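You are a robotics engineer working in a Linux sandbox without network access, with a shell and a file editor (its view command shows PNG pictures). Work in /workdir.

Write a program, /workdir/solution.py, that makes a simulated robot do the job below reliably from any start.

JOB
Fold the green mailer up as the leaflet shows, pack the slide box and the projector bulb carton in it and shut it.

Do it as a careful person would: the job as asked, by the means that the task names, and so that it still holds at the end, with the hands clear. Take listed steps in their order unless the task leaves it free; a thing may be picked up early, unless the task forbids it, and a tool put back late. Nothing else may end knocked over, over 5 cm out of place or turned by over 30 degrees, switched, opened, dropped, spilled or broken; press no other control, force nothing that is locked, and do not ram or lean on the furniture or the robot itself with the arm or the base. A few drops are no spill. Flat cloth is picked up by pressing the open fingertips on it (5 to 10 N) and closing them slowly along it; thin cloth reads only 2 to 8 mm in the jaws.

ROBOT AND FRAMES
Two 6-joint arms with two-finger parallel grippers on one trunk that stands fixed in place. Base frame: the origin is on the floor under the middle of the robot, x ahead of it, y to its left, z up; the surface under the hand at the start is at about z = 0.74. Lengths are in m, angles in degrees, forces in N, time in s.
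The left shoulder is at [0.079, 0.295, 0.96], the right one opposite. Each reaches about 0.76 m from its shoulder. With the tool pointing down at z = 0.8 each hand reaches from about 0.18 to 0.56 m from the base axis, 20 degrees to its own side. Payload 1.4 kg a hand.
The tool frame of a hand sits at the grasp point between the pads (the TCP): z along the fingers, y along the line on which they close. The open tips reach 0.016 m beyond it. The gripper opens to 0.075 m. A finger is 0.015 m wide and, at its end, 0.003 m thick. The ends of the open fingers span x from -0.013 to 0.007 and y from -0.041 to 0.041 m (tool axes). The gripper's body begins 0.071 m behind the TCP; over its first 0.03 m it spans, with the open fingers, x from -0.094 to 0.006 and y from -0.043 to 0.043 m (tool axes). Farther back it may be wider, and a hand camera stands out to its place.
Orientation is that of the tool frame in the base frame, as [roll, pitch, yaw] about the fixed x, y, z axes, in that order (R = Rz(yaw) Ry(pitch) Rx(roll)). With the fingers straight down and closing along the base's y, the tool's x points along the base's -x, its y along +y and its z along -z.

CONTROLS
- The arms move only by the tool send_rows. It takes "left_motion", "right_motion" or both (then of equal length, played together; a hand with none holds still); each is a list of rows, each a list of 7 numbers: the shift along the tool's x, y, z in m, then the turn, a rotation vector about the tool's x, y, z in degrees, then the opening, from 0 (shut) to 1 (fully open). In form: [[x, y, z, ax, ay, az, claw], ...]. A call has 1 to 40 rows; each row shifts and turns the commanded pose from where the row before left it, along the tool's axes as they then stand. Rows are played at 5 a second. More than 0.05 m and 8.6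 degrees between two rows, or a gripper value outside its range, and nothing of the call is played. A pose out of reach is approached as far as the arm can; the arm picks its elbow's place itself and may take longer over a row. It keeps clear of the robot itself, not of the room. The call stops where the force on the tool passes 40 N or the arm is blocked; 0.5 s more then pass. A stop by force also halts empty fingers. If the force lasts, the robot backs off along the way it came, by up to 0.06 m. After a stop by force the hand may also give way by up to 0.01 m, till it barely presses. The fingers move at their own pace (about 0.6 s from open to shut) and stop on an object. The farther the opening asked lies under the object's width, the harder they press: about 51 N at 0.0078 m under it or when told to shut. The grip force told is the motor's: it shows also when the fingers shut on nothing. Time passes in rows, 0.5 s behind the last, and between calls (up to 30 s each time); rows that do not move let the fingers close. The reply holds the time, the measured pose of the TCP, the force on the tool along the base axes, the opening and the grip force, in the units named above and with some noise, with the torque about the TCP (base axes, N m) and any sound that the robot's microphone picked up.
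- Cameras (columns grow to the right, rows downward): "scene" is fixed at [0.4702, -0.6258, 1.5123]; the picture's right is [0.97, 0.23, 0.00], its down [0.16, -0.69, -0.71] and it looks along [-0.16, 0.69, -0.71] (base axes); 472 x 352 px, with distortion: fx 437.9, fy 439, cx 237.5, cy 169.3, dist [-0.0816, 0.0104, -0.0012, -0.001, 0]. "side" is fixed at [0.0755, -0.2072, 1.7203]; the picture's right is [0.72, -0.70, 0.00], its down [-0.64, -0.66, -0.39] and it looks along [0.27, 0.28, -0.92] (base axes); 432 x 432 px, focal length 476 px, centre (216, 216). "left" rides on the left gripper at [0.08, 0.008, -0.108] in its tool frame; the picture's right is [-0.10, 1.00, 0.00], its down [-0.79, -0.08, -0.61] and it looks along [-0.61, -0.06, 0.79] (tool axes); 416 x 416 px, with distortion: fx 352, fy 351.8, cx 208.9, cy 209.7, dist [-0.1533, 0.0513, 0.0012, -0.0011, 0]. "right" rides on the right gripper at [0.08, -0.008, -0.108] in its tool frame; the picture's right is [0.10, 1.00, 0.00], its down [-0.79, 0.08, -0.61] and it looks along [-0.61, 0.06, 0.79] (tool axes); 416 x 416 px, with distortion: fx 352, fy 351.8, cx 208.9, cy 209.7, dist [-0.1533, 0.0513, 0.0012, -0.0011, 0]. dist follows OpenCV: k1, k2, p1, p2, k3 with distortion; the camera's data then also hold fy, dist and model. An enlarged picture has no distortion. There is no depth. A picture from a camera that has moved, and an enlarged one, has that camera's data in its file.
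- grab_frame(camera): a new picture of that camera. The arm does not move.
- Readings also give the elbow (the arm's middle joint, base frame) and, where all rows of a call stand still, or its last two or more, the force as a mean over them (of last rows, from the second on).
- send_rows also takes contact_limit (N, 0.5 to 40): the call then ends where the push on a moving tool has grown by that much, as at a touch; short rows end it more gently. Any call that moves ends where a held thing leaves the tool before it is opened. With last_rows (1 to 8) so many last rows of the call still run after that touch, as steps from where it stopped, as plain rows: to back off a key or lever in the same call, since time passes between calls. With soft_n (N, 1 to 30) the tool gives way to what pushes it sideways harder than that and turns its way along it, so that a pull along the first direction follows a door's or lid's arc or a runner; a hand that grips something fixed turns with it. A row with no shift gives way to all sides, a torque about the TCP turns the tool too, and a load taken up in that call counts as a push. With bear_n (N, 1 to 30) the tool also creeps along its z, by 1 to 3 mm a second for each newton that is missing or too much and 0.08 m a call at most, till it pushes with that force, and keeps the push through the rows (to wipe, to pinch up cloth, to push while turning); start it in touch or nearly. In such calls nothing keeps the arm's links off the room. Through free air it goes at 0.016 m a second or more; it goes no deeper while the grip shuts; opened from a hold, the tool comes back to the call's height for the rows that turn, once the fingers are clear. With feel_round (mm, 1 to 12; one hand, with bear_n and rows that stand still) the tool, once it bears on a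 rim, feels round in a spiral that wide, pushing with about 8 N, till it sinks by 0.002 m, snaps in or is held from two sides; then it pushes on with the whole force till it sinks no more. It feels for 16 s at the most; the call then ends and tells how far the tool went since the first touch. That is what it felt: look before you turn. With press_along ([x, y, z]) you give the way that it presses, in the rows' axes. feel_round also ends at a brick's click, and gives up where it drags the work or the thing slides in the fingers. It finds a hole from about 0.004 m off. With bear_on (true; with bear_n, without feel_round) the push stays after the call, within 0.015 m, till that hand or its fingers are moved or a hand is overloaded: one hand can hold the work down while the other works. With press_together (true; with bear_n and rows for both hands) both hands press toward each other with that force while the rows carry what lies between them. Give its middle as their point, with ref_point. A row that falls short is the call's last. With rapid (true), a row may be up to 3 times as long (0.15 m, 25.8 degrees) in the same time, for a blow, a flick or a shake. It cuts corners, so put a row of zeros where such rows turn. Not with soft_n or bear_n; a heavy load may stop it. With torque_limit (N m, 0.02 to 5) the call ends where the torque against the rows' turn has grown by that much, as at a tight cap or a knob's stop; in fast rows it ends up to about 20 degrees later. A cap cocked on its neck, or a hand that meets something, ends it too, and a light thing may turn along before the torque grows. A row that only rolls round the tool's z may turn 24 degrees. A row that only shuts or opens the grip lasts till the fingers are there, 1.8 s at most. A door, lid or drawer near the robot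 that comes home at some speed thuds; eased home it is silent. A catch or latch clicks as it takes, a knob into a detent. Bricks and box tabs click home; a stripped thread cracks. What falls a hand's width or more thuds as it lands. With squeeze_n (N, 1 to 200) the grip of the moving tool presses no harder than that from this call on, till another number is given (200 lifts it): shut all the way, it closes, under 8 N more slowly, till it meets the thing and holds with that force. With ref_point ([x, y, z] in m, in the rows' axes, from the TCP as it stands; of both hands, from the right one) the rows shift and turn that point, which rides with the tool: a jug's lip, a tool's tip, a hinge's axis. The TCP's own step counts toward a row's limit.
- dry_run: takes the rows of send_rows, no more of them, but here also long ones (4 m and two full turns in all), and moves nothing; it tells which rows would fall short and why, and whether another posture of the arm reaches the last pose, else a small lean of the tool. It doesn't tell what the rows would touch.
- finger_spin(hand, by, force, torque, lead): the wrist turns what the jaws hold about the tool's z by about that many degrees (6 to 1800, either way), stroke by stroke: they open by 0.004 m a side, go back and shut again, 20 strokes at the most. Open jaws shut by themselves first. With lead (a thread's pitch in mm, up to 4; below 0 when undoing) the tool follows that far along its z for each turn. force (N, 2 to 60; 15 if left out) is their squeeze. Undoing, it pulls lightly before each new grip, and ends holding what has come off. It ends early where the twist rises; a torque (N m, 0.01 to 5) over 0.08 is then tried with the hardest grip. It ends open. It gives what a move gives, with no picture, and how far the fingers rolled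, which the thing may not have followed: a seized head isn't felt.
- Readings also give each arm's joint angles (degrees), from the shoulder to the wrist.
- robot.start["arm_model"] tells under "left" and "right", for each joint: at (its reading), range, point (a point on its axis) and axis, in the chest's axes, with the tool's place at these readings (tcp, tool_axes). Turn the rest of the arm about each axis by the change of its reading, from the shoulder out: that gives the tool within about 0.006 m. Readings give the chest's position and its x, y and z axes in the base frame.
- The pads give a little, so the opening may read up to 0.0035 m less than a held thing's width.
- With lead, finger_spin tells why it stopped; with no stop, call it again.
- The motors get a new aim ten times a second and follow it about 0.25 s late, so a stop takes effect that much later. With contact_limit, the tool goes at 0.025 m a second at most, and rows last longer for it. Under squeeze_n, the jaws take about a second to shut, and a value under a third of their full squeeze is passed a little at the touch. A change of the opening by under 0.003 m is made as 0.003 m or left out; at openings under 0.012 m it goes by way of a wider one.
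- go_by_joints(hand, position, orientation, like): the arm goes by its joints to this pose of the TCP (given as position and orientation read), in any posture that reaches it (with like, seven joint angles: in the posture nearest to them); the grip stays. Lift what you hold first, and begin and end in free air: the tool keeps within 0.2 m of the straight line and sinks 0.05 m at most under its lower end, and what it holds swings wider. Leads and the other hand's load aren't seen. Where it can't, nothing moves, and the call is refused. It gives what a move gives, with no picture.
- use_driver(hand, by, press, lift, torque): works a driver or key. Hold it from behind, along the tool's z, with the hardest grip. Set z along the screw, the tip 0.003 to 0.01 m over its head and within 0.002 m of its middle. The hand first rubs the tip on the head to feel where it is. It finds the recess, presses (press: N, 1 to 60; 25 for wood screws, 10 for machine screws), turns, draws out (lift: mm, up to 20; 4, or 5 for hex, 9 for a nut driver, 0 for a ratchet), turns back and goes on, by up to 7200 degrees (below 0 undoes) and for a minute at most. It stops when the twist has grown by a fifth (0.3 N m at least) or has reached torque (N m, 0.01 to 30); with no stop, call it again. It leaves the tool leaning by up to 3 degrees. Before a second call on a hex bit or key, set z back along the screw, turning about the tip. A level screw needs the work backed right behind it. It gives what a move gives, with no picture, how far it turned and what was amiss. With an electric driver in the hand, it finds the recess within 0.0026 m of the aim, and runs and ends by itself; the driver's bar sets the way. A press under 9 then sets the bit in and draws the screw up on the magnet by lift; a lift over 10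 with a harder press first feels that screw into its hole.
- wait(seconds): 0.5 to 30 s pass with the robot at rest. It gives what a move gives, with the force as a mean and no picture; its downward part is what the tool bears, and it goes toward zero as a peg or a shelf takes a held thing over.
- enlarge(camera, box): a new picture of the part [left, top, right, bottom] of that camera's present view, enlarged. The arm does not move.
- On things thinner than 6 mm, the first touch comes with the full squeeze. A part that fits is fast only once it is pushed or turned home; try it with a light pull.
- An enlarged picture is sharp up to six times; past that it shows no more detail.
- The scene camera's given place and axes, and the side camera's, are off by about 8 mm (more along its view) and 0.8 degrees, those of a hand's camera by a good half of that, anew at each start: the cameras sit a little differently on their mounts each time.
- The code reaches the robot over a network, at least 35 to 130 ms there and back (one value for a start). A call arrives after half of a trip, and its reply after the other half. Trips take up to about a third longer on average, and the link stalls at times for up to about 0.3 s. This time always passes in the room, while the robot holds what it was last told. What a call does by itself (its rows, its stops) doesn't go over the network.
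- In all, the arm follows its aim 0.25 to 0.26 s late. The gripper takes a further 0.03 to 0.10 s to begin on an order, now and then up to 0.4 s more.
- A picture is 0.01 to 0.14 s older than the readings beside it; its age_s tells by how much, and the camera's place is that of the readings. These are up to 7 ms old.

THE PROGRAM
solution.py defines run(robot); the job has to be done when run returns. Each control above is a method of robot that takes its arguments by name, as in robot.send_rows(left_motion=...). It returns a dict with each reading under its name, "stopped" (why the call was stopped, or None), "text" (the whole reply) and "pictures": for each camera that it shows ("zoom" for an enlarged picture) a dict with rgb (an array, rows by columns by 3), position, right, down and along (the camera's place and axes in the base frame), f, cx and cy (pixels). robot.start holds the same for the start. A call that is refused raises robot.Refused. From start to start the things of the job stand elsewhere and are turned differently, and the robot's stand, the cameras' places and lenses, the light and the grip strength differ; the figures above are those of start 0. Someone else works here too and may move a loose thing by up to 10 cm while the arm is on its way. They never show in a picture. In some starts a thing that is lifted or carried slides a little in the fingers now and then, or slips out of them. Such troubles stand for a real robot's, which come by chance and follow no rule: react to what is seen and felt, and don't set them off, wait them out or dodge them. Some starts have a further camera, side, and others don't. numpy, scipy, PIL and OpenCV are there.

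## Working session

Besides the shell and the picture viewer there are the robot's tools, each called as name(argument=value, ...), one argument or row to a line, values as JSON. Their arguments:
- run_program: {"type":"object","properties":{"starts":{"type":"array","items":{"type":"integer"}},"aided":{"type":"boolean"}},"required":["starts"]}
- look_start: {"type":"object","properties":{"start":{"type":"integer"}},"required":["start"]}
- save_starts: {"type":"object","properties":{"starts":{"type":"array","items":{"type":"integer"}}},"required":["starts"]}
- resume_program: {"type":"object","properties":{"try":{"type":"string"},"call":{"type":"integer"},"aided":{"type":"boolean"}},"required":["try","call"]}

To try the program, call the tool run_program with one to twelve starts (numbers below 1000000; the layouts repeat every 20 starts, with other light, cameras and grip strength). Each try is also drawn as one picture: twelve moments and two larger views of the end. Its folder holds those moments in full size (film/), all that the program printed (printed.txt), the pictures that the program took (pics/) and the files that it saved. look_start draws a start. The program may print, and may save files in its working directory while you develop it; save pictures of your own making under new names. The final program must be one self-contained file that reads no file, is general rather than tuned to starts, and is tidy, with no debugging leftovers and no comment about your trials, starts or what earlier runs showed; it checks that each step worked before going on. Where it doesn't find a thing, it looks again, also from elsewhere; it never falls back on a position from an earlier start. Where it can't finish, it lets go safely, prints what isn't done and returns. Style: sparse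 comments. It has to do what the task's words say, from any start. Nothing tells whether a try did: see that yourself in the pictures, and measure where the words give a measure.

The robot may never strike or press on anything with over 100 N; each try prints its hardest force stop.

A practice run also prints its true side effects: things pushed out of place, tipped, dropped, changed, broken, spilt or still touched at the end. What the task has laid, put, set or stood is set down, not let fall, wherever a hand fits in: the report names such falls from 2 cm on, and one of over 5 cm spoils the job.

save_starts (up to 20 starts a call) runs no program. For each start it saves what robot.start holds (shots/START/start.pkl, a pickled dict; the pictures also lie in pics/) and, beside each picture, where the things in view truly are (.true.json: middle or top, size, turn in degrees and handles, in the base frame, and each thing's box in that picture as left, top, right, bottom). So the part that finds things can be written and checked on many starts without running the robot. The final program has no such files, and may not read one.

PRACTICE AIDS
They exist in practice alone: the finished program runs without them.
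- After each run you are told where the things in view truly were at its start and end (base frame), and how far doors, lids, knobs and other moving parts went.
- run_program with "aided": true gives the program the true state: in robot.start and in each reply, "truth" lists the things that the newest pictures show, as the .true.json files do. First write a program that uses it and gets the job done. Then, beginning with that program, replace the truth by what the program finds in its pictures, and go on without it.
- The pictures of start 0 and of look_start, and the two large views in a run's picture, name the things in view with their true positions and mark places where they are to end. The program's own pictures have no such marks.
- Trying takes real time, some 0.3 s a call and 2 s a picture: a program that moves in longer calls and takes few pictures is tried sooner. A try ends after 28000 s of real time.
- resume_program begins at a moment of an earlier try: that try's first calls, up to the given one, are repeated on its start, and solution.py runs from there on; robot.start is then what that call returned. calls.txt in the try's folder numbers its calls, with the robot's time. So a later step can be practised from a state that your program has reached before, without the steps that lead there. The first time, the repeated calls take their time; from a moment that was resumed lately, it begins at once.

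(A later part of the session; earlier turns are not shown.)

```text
start 238: the program ran to its end; ended at 772 s after 538 calls; force stops 0; side effects: none; picture: runs/151_start238/film.png
truly, at the start (base frame, m): green mailer middle [0.336, -0.103, 0.741], turned -91.0 degrees; slide box middle [0.49, 0.253, 0.749], turned -8.0 degrees; green mailer inside top [0.34, -0.103, 0.743], turned -91.0 degrees; projector bulb carton middle [0.543, -0.367, 0.749], turned -74.0 degrees; steel wing nut middle [0.344, 0.596, 0.917], turned -90.0 degrees; pump strainer middle [0.375, 0.65, 0.904], turned -90.0 degrees; cartridge fuse middle [0.321, -0.58, 0.761], turned -90.0 degrees; knurled panel nut middle [0.26, -0.551, 0.755], turned -90.0 degrees; knurled panel nut middle [0.26, -0.609, 0.755], turned -90.0 degrees; pump housing middle [0.384, 0.642, 0.869], turned -90.0 degrees; cartridge fuse middle [0.369, -0.58, 0.761], turned -90.0 degrees; pump gasket middle [0.375, 0.65, 0.841], turned -90.0 degrees; fuse parts board middle [0.35, -0.58, 0.752], turned -90.0 degrees; scrap tray middle [0.45, 0.415, 0.754], turned -90.0 degrees; worn impeller middle [0.27, 0.46, 0.753], turned -90.0 degrees; main plug middle [0.44, -0.58, 0.772], turned -90.0 degrees
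truly, at the end (base frame, m): green mailer middle [0.372, 0.019, 0.741], turned -91.0 degrees; slide box middle [0.372, 0.018, 0.752], turned -93.0 degrees; green mailer inside top [0.376, 0.019, 0.743], turned -91.0 degrees; projector bulb carton middle [0.374, 0.017, 0.771], turned 89.0 degrees; worn impeller middle [0.27, 0.46, 0.753], turned -90.0 degrees; knurled panel nut middle [0.26, -0.551, 0.755], turned -90.0 degrees; pump strainer middle [0.375, 0.65, 0.904], turned -90.0 degrees; pump housing middle [0.384, 0.642, 0.869], turned -90.0 degrees; cartridge fuse middle [0.321, -0.58, 0.761], turned -90.0 degrees; scrap tray middle [0.45, 0.415, 0.754], turned -90.0 degrees; steel wing nut middle [0.437, 0.65, 0.917], turned -90.0 degrees; cartridge fuse middle [0.369, -0.58, 0.761], turned -90.0 degrees; knurled panel nut middle [0.26, -0.609, 0.755], turned -90.0 degrees; fuse parts board middle [0.35, -0.58, 0.752], turned -90.0 degrees; main plug middle [0.44, -0.58, 0.772], turned -90.0 degrees; pump motor middle [0.375, 0.65, 0.828], turned -90.0 degrees
truly, parts that move: green mailer right inner wall turns from 90 (shut) to 0 (open) degrees: -0 at the start, -0 to 105.1 on the way, 95 at the end; green mailer right wall top turns from 90 (shut) to 0 (open) degrees: -0 at the start, -1 to 98.3 on the way, 84.4 at the end; green mailer back wall turns from 90 (shut) to 0 (open) degrees: -0 at the start, -0 to 97.7 on the way, 91.2 at the end; green mailer left back ear turns from 90 (shut) to 0 (open) degrees: 0 at the start, -15.5 to 166.8 on the way, 89.5 at the end; green mailer lid turns from 90 (shut) to 0 (open) degrees: -0 at the start, -7.2 to 91.5 on the way, 91.5 at the end; green mailer left outer wall turns from 90 (shut) to 0 (open) degrees: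 -0 at the start, -0.2 to 90.7 on the way, 89.6 at the end; green mailer right back ear turns from 90 (shut) to 0 (open) degrees: 0 at the start, -14.1 to 172 on the way, 89.5 at the end; green mailer left lid wing turns from 90 (shut) to 0 (open) degrees: 0 at the start, 0 to 172 on the way, 97.2 at the end
Done: find the blank.
Done: make room.
Done: lift the back wall.
Done: fold the back wall.
Done: fold the front wall.
Done: turn the ears in.
Done: roll the left wall.
Done: roll the right wall.
Done: pack the slide box and the bulb carton.
Done: fold the tuck and the wings.
Done: shut the lid.

start 239: the program ran to its end; ended at 818 s after 581 calls; force stops 0; side effects: none; picture: runs/151_start239/film.png
truly, at the start (base frame, m): green mailer middle [0.247, -0.025, 0.741], turned -65.0 degrees; slide box middle [0.377, 0.215, 0.749], turned -173.0 degrees; green mailer inside top [0.251, -0.024, 0.743], turned -65.0 degrees; projector bulb carton middle [0.482, -0.277, 0.749], turned -90.0 degrees; worn impeller middle [0.22, 0.51, 0.753], turned -90.0 degrees; cartridge fuse middle [0.271, -0.53, 0.761], turned -90.0 degrees; knurled panel nut middle [0.21, -0.501, 0.755], turned -90.0 degrees; cartridge fuse middle [0.319, -0.53, 0.761], turned -90.0 degrees; scrap tray middle [0.4, 0.465, 0.754], turned -90.0 degrees; knurled panel nut middle [0.21, -0.559, 0.755], turned -90.0 degrees; pump strainer middle [0.325, 0.7, 0.904], turned -90.0 degrees; fuse parts board middle [0.3, -0.53, 0.752], turned -90.0 degrees; main plug middle [0.39, -0.53, 0.772], turned -90.0 degrees; pump housing middle [0.334, 0.692, 0.869], turned -90.0 degrees; steel wing nut middle [0.387, 0.7, 0.917], turned -90.0 degrees; pump gasket middle [0.325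, 0.7, 0.841], turned -90.0 degrees
truly, at the end (base frame, m): green mailer middle [0.372, 0.004, 0.741], turned -92.0 degrees; slide box middle [0.372, 0.001, 0.752], turned 88.0 degrees; green mailer inside top [0.376, 0.004, 0.743], turned -92.0 degrees; projector bulb carton middle [0.373, 0.001, 0.771], turned 88.0 degrees; cartridge fuse middle [0.271, -0.53, 0.761], turned -90.0 degrees; cartridge fuse middle [0.319, -0.53, 0.761], turned -90.0 degrees; knurled panel nut middle [0.21, -0.501, 0.755], turned -90.0 degrees; main plug middle [0.39, -0.53, 0.772], turned -90.0 degrees; fuse parts board middle [0.3, -0.53, 0.752], turned -90.0 degrees; worn impeller middle [0.22, 0.51, 0.753], turned -90.0 degrees; scrap tray middle [0.4, 0.465, 0.754], turned -90.0 degrees; knurled panel nut middle [0.21, -0.559, 0.755], turned -90.0 degrees; pump strainer middle [0.325, 0.7, 0.904], turned -90.0 degrees; pump housing middle [0.334, 0.692, 0.869], turned -90.0 degrees; steel wing nut middle [0.387, 0.7, 0.917], turned -90.0 degrees; pump gasket middle [0.325, 0.7, 0.841], turned -90.0 degrees
truly, parts that move: green mailer back wall turns from 90 (shut) to 0 (open) degrees: -0 at the start, -0 to 100.8 on the way, 91.2 at the end; green mailer lid turns from 90 (shut) to 0 (open) degrees: -0 at the start, -6.8 to 91.5 on the way, 91.5 at the end; green mailer right back ear turns from 90 (shut) to 0 (open) degrees: 0 at the start, -14.5 to 172 on the way, 89.5 at the end; green mailer right lid wing turns from 90 (shut) to 0 (open) degrees: 0 at the start, -0.8 to 167.2 on the way, 93.5 at the end; green mailer left back ear turns from 90 (shut) to 0 (open) degrees: 0 at the start, -15.2 to 171.7 on the way, 89.5 at the end; green mailer left lid wing turns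 from 90 (shut) to 0 (open) degrees: 0 at the start, -0.3 to 172 on the way, 97.2 at the end; green mailer tuck flap turns from 90 (shut) to 0 (open) degrees: -0 at the start, -0 to 115.4 on the way, 88.1 at the end; green mailer right outer wall turns from 90 (shut) to 0 (open) degrees: -0 at the start, -3.4 to 90.5 on the way, 89.6 at the end
Done: find the blank.
Done: make room.
Done: lift the back wall.
Done: fold the back wall.
Done: fold the front wall.
Done: turn the ears in.
Done: roll the left wall.
Done: roll the right wall.
Done: pack the slide box and the bulb carton.
Done: fold the tuck and the wings.
Done: shut the lid.

start 240: the program ran to its end; ended at 845 s after 583 calls; force stops 0; side effects: none; picture: runs/151_start240/film.png
truly, at the start (base frame, m): green mailer middle [0.27, 0.08, 0.741], turned -87.0 degrees; slide box middle [0.387, 0.28, 0.749], turned 113.0 degrees; green mailer inside top [0.274, 0.08, 0.743], turned -87.0 degrees; projector bulb carton middle [0.422, -0.182, 0.749], turned -169.0 degrees; green mailer right outer wall middle [0.275, -0.036, 0.741], turned to -0.0 degrees (shut 90.0, open 0.0); green mailer left back ear middle [0.348, 0.186, 0.741], turned to 0.0 degrees (shut 90.0, open 0.0); green mailer right wall top middle [0.277, -0.072, 0.741], turned to -0.0 degrees (shut 90.0, open 0.0); green mailer right inner wall middle [0.279, -0.107, 0.741], turned to -0.0 degrees (shut 90.0, open 0.0); green mailer right front ear middle [0.192, -0.026, 0.741], turned to -0.0 degrees (shut 90.0, open 0.0); green mailer left outer wall middle [0.265, 0.196, 0.741], turned to -0.0 degrees (shut 90.0, open 0.0); green mailer right back ear middle [0.357, -0.019, 0.741], turned to 0.0 degrees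 (shut 90.0, open 0.0); green mailer left wall top middle [0.264, 0.231, 0.741], turned to -0.0 degrees (shut 90.0, open 0.0); green mailer left lid wing middle [0.432, 0.183, 0.741], turned to 0.0 degrees (shut 90.0, open 0.0); green mailer left inner wall middle [0.262, 0.266, 0.741], turned to -0.0 degrees (shut 90.0, open 0.0); green mailer back wall middle [0.354, 0.083, 0.741], turned to -0.0 degrees (shut 90.0, open 0.0); green mailer front wall middle [0.187, 0.076, 0.741], turned to 0.0 degrees (shut 90.0, open 0.0)
truly, at the end (base frame, m): green mailer middle [0.353, 0.029, 0.741], turned -91.0 degrees; slide box middle [0.356, 0.027, 0.752], turned 89.0 degrees; green mailer inside top [0.357, 0.029, 0.743], turned -91.0 degrees; projector bulb carton middle [0.357, 0.03, 0.771], turned -90.0 degrees; cartridge fuse middle [0.271, -0.48, 0.761], turned -90.0 degrees; cartridge fuse middle [0.319, -0.48, 0.761], turned -90.0 degrees; knurled panel nut middle [0.21, -0.451, 0.755], turned -90.0 degrees; main plug middle [0.39, -0.48, 0.772], turned -90.0 degrees; fuse parts board middle [0.3, -0.48, 0.752], turned -90.0 degrees; knurled panel nut middle [0.21, -0.509, 0.755], turned -90.0 degrees; scrap tray middle [0.4, 0.515, 0.754], turned -90.0 degrees; worn impeller middle [0.22, 0.56, 0.753], turned -90.0 degrees; green mailer left wall top middle [0.354, 0.109, 0.807], turned to 80.0 degrees (shut 90.0, open 0.0); green mailer left front ear middle [0.325, 0.109, 0.773], turned to 89.5 degrees (shut 90.0, open 0.0); green mailer left outer wall middle [0.354, 0.112, 0.774], turned to 89.7 degrees (shut 90.0, open 0.0); green mailer left inner wall middle [0.354, 0.105, 0.776], turned to 99.3 degrees (shut 90.0, open 0.0)
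truly, parts that move: green mailer right outer wall turns from 90 (shut) to 0 (open) degrees: -0 at the start, -3 to 90.5 on the way, 89.6 at the end; green mailer left back ear turns from 90 (shut) to 0 (open) degrees: 0 at the start, -15.5 to 171.9 on the way, 89.5 at the end; green mailer right wall top turns from 90 (shut) to 0 (open) degrees: -0 at the start, -0.9 to 98.4 on the way, 88.5 at the end; green mailer right inner wall turns from 90 (shut) to 0 (open) degrees: -0 at the start, -0 to 106.9 on the way, 90.9 at the end; green mailer right front ear turns from 90 (shut) to 0 (open) degrees: -0 at the start, -21.1 to 172 on the way, 89.5 at the end; green mailer left outer wall turns from 90 (shut) to 0 (open) degrees: -0 at the start, -1.6 to 90.5 on the way, 89.7 at the end; green mailer right back ear turns from 90 (shut) to 0 (open) degrees: 0 at the start, -14.4 to 169.5 on the way, 89.5 at the end; green mailer left wall top turns from 90 (shut) to 0 (open) degrees: -0 at the start, -0.2 to 89.3 on the way, 80 at the end
Done: find the blank.
Done: make room.
Done: lift the back wall.
Done: fold the back wall.
Done: fold the front wall.
Done: turn the ears in.
Done: roll the left wall.
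Done: roll the right wall.
Done: pack the slide box and the bulb carton.
Done: fold the tuck and the wings.
Done: shut the lid.

start 241: the program ran to its end; ended at 820 s after 530 calls; force stops 0; side effects: none; picture: runs/151_start241/film.png
truly, at the start (base frame, m): green mailer middle [0.289, -0.032, 0.741], turned -78.0 degrees; slide box middle [0.599, 0.169, 0.749], turned 170.0 degrees; green mailer inside top [0.293, -0.032, 0.743], turned -78.0 degrees; projector bulb carton middle [0.365, -0.361, 0.749], turned 165.0 degrees; steel wing nut middle [0.344, 0.596, 0.917], turned -90.0 degrees; pump strainer middle [0.375, 0.65, 0.904], turned -90.0 degrees; pump housing middle [0.384, 0.642, 0.869], turned -90.0 degrees; pump gasket middle [0.375, 0.65, 0.841], turned -90.0 degrees; pump motor middle [0.375, 0.65, 0.828], turned -90.0 degrees; worn impeller middle [0.27, 0.46, 0.753], turned -90.0 degrees; green mailer right inner wall middle [0.328, -0.215, 0.741], turned to -0.0 degrees (shut 90.0, open 0.0); scrap tray middle [0.45, 0.415, 0.754], turned -90.0 degrees; green mailer right wall top middle [0.32, -0.181, 0.741], turned to -0.0 degrees (shut 90.0, open 0.0); green mailer right outer wall middle [0.313, -0.146, 0.741], turned to -0.0 degrees (shut 90.0, open 0.0); green mailer right back ear middle [0.391, -0.116, 0.741], turned to 0.0 degrees (shut 90.0, open 0.0); green mailer right front ear middle [0.23, -0.15, 0.741], turned to -0.0 degrees (shut 90.0, open 0.0)
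truly, at the end (base frame, m): green mailer middle [0.34, 0.017, 0.741], turned -87.0 degrees; slide box middle [0.344, 0.017, 0.752], turned 93.0 degrees; green mailer inside top [0.344, 0.017, 0.743], turned -87.0 degrees; projector bulb carton middle [0.347, 0.012, 0.771], turned -87.0 degrees; worn impeller middle [0.27, 0.46, 0.753], turned -90.0 degrees; knurled panel nut middle [0.26, -0.551, 0.755], turned -90.0 degrees; pump strainer middle [0.375, 0.65, 0.904], turned -90.0 degrees; pump housing middle [0.384, 0.642, 0.869], turned -90.0 degrees; cartridge fuse middle [0.321, -0.58, 0.761], turned -90.0 degrees; pump gasket middle [0.375, 0.65, 0.841], turned -90.0 degrees; cartridge fuse middle [0.369, -0.58, 0.761], turned -90.0 degrees; scrap tray middle [0.45, 0.415, 0.754], turned -90.0 degrees; knurled panel nut middle [0.26, -0.609, 0.755], turned -90.0 degrees; fuse parts board middle [0.35, -0.58, 0.752], turned -90.0 degrees; main plug middle [0.44, -0.58, 0.772], turned -90.0 degrees; pump motor middle [0.375, 0.65, 0.828], turned -90.0 degrees
truly, parts that move: green mailer right inner wall turns from 90 (shut) to 0 (open) degrees: -0 at the start, -0 to 110.6 on the way, 96.6 at the end; green mailer right wall top turns from 90 (shut) to 0 (open) degrees: -0 at the start, -1 to 98.5 on the way, 82.7 at the end; green mailer right outer wall turns from 90 (shut) to 0 (open) degrees: -0 at the start, -0.7 to 90.5 on the way, 89.6 at the end; green mailer right back ear turns from 90 (shut) to 0 (open) degrees: 0 at the start, -14 to 172 on the way, 89.5 at the end; green mailer right front ear turns from 90 (shut) to 0 (open) degrees: -0 at the start, -23.2 to 172 on the way, 89.5 at the end; green mailer back wall turns from 90 (shut) to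 0 (open) degrees: -0 at the start, -0 to 95.1 on the way, 91.2 at the end; green mailer left back ear turns from 90 (shut) to 0 (open) degrees: 0 at the start, -14.9 to 172 on the way, 89.5 at the end; green mailer lid turns from 90 (shut) to 0 (open) degrees: -0 at the start, -6.9 to 91.5 on the way, 91.5 at the end
Done: find the blank.
Done: make room.
Done: lift the back wall.
Done: fold the back wall.
Done: fold the front wall.
Done: turn the ears in.
Done: roll the left wall.
Done: roll the right wall.
Done: pack the slide box and the bulb carton.
Done: fold the tuck and the wings.
Done: shut the lid.

start 242: the program ran to its end; ended at 797 s after 551 calls; force stops 1, the hardest at 40 N; side effects: none; picture: runs/151_start242/film.png
truly, at the start (base frame, m): green mailer middle [0.349, 0.02, 0.741], turned -69.0 degrees; slide box middle [0.473, 0.265, 0.749], turned 4.0 degrees; green mailer inside top [0.352, 0.021, 0.743], turned -69.0 degrees; projector bulb carton middle [0.544, -0.142, 0.749], turned -158.0 degrees; knurled panel nut middle [0.31, -0.459, 0.755], turned -90.0 degrees; cartridge fuse middle [0.371, -0.43, 0.761], turned -90.0 degrees; cartridge fuse middle [0.419, -0.43, 0.761], turned -90.0 degrees; knurled panel nut middle [0.31, -0.401, 0.755], turned -90.0 degrees; fuse parts board middle [0.4, -0.43, 0.752], turned -90.0 degrees; main plug middle [0.49, -0.43, 0.772], turned -90.0 degrees; panel cover middle [0.308, -0.68, 0.751], turned -90.0 degrees; fuse panel middle [0.475, -0.68, 0.763], turned -90.0 degrees; worn impeller middle [0.32, 0.61, 0.753], turned -90.0 degrees; scrap tray middle [0.5, 0.565, 0.754], turned -90.0 degrees; pump strainer middle [0.425, 0.8, 0.904], turned -90.0 degrees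; pump housing middle [0.434, 0.792, 0.869], turned -90.0 degrees
truly, at the end (base frame, m): green mailer middle [0.362, 0.017, 0.741], turned -91.0 degrees; slide box middle [0.364, 0.018, 0.752], turned -90.0 degrees; green mailer inside top [0.366, 0.017, 0.743], turned -91.0 degrees; projector bulb carton middle [0.363, 0.011, 0.771], turned -89.0 degrees; knurled panel nut middle [0.31, -0.401, 0.755], turned -90.0 degrees; knurled panel nut middle [0.31, -0.459, 0.755], turned -90.0 degrees; cartridge fuse middle [0.371, -0.43, 0.761], turned -90.0 degrees; cartridge fuse middle [0.419, -0.43, 0.761], turned -90.0 degrees; fuse parts board middle [0.4, -0.43, 0.752], turned -90.0 degrees; main plug middle [0.49, -0.43, 0.772], turned -90.0 degrees; worn impeller middle [0.32, 0.61, 0.753], turned -90.0 degrees; scrap tray middle [0.5, 0.565, 0.754], turned -90.0 degrees; panel cover middle [0.308, -0.68, 0.751], turned -90.0 degrees; green mailer left wall top middle [0.363, 0.097, 0.807], turned to 80.5 degrees (shut 90.0, open 0.0); green mailer left front ear middle [0.334, 0.098, 0.773], turned to 89.5 degrees (shut 90.0, open 0.0); green mailer left outer wall middle [0.363, 0.101, 0.774], turned to 89.6 degrees (shut 90.0, open 0.0)
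truly, parts that move: green mailer left inner wall turns from 90 (shut) to 0 (open) degrees: -0 at the start, -0.1 to 110.4 on the way, 98.8 at the end; green mailer left wall top turns from 90 (shut) to 0 (open) degrees: -0 at the start, -0 to 91.6 on the way, 80.5 at the end; green mailer left outer wall turns from 90 (shut) to 0 (open) degrees: -0 at the start, -0.1 to 90.6 on the way, 89.6 at the end; green mailer back wall turns from 90 (shut) to 0 (open) degrees: -0 at the start, -0 to 96.9 on the way, 91 at the end; green mailer left back ear turns from 90 (shut) to 0 (open) degrees: 0 at the start, -15.3 to 172 on the way, 89.5 at the end; green mailer lid turns from 90 (shut) to 0 (open) degrees: -0 at the start, -6.8 to 91.5 on the way, 91.5 at the end; green mailer right back ear turns from 90 (shut) to 0 (open) degrees: 0 at the start, -15.8 to 172 on the way, 89.5 at the end; green mailer right outer wall turns from 90 (shut) to 0 (open) degrees: -0 at the start, -1.3 to 90.5 on the way, 89.6 at the end
Done: find the blank.
Done: make room.
Done: lift the back wall.
Done: fold the back wall.
Done: fold the front wall.
Done: turn the ears in.
Done: roll the left wall.
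Done: roll the right wall.
Done: pack the slide box and the bulb carton.
Done: fold the tuck and the wings.
Done: shut the lid.

start 243: the program ran to its end; ended at 751 s after 533 calls; force stops 0; side effects: none; picture: runs/151_start243/film.png
truly, at the start (base frame, m): green mailer middle [0.31, -0.07, 0.741], turned -66.0 degrees; slide box middle [0.501, 0.238, 0.749], turned 115.0 degrees; green mailer inside top [0.313, -0.069, 0.743], turned -66.0 degrees; projector bulb carton middle [0.541, -0.211, 0.749], turned 42.0 degrees; green mailer left back ear middle [0.344, 0.057, 0.741], turned to 0.0 degrees (shut 90.0, open 0.0); green mailer right wall top middle [0.37, -0.21, 0.741], turned to -0.0 degrees (shut 90.0, open 0.0); green mailer right inner wall middle [0.384, -0.242, 0.741], turned to -0.0 degrees (shut 90.0, open 0.0); green mailer right outer wall middle [0.356, -0.177, 0.741], turned to -0.0 degrees (shut 90.0, open 0.0); green mailer left outer wall middle [0.263, 0.036, 0.741], turned to -0.0 degrees (shut 90.0, open 0.0); green mailer left wall top middle [0.249, 0.069, 0.741], turned to -0.0 degrees (shut 90.0, open 0.0); green mailer left inner wall middle [0.235, 0.101, 0.741], turned to -0.0 degrees (shut 90.0, open 0.0); green mailer left lid wing middle [0.423, 0.084, 0.741], turned to 0.0 degrees (shut 90.0, open 0.0); green mailer right back ear middle [0.426, -0.131, 0.741], turned to 0.0 degrees (shut 90.0, open 0.0); green mailer right front ear middle [0.275, -0.198, 0.741], turned to -0.0 degrees (shut 90.0, open 0.0); green mailer back wall middle [0.387, -0.037, 0.741], turned to -0.0 degrees (shut 90.0, open 0.0); green mailer left front ear middle [0.193, -0.01, 0.741], turned to -0.0 degrees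 (shut 90.0, open 0.0)
truly, at the end (base frame, m): green mailer middle [0.361, 0.01, 0.741], turned -89.0 degrees; slide box middle [0.363, 0.011, 0.752], turned 91.0 degrees; green mailer inside top [0.365, 0.01, 0.743], turned -89.0 degrees; projector bulb carton middle [0.363, 0.007, 0.771], turned 91.0 degrees; knurled panel nut middle [0.31, -0.501, 0.755], turned -90.0 degrees; cartridge fuse middle [0.371, -0.53, 0.761], turned -90.0 degrees; knurled panel nut middle [0.31, -0.559, 0.755], turned -90.0 degrees; cartridge fuse middle [0.419, -0.53, 0.761], turned -90.0 degrees; fuse parts board middle [0.4, -0.53, 0.752], turned -90.0 degrees; main plug middle [0.49, -0.53, 0.772], turned -90.0 degrees; scrap tray middle [0.5, 0.465, 0.754], turned -90.0 degrees; green mailer left wall top middle [0.359, 0.09, 0.807], turned to 80.0 degrees (shut 90.0, open 0.0); green mailer left front ear middle [0.33, 0.089, 0.773], turned to 89.5 degrees (shut 90.0, open 0.0); green mailer left outer wall middle [0.359, 0.093, 0.774], turned to 89.7 degrees (shut 90.0, open 0.0); green mailer right wall top middle [0.363, -0.07, 0.807], turned to 81.8 degrees (shut 90.0, open 0.0); green mailer left inner wall middle [0.359, 0.086, 0.776], turned to 99.3 degrees (shut 90.0, open 0.0)
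truly, parts that move: green mailer left back ear turns from 90 (shut) to 0 (open) degrees: 0 at the start, -14.5 to 171 on the way, 89.5 at the end; green mailer right wall top turns from 90 (shut) to 0 (open) degrees: -0 at the start, -0.7 to 98.4 on the way, 81.8 at the end; green mailer right inner wall turns from 90 (shut) to 0 (open) degrees: -0 at the start, -0 to 108.6 on the way, 97.5 at the end; green mailer right outer wall turns from 90 (shut) to 0 (open) degrees: -0 at the start, -2 to 90.5 on the way, 89.6 at the end; green mailer left outer wall turns from 90 (shut) to 0 (open) degrees: -0 at the start, -0.3 to 90.7 on the way, 89.7 at the end; green mailer left wall top turns from 90 (shut) to 0 (open) degrees: -0 at the start, -0 to 89.8 on the way, 80 at the end; green mailer left inner wall turns from 90 (shut) to 0 (open) degrees: -0 at the start, -0 to 109.8 on the way, 99.3 at the end; green mailer left lid wing turns from 90 (shut) to 0 (open) degrees: 0 at the start, -3.2 to 172 on the way, 97 at the end
Done: find the blank.
Done: make room.
Done: lift the back wall.
Done: fold the back wall.
Done: fold the front wall.
Done: turn the ears in.
Done: roll the left wall.
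Done: roll the right wall.
Done: pack the slide box and the bulb carton.
Done: fold the tuck and the wings.
Done: shut the lid.
```

```bash
cd /workdir; md5sum solution.py v/final_c.py; ls runs/151_start237 runs/151_start237/film; ls runs/151_start237/pics | tail -60; cat runs/151_start237/printed.txt
```

```text
72fb84d30cfacf0a9767e4562fd02812  solution.py
72fb84d30cfacf0a9767e4562fd02812  v/final_c.py
runs/151_start237:
calls.txt
film
film.png
pics
printed.txt
solution.py

runs/151_start237/film:
00_0s.png
01_33s.png
02_74s.png
03_111s.png
04_158s.png
05_227s.png
06_289s.png
07_410s.png
08_567s.png
09_700s.png
10_820s.png
11_953s.png
682_zoom.json
682_zoom.png
684_zoom.json
684_zoom.png
685_right.json
685_right.png
686_left.json
686_left.png
687_zoom.json
687_zoom.png
689_zoom.json
689_zoom.png
690_right.json
690_right.png
691_left.json
691_left.png
692_zoom.json
692_zoom.png
701_zoom.json
701_zoom.png
704_right.json
704_right.png
705_left.json
705_left.png
706_zoom.json
706_zoom.png
711_zoom.json
711_zoom.png
712_right.json
712_right.png
713_left.json
713_left.png
714_zoom.json
714_zoom.png
716_zoom.json
716_zoom.png
717_right.json
717_right.png
718_left.json
718_left.png
719_zoom.json
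719_zoom.png
721_zoom.json
721_zoom.png
722_right.json
722_right.png
723_left.json
723_left.png
724_zoom.json
724_zoom.png
733_right.json
733_right.png
734_zoom.json
734_zoom.png
737_right.json
737_right.png
738_left.json
738_left.png
739_zoom.json
739_zoom.png
Done: find the blank.
Done: make room.
Done: lift the back wall.
Done: fold the back wall.
Done: fold the front wall.
Done: turn the ears in.
Done: roll the left wall.
Done: roll the right wall.
Done: pack the slide box and the bulb carton.
Done: fold the tuck and the wings.
Drawing back, as the tuck has slipped from the fingers.
Drawing back, as the tuck has slipped from the fingers.
Drawing back, as the tuck has slipped from the fingers.
Drawing back, as the tuck has slipped from the fingers.
Stopped, as the lid does not stay shut. Not done: shut the lid.
```

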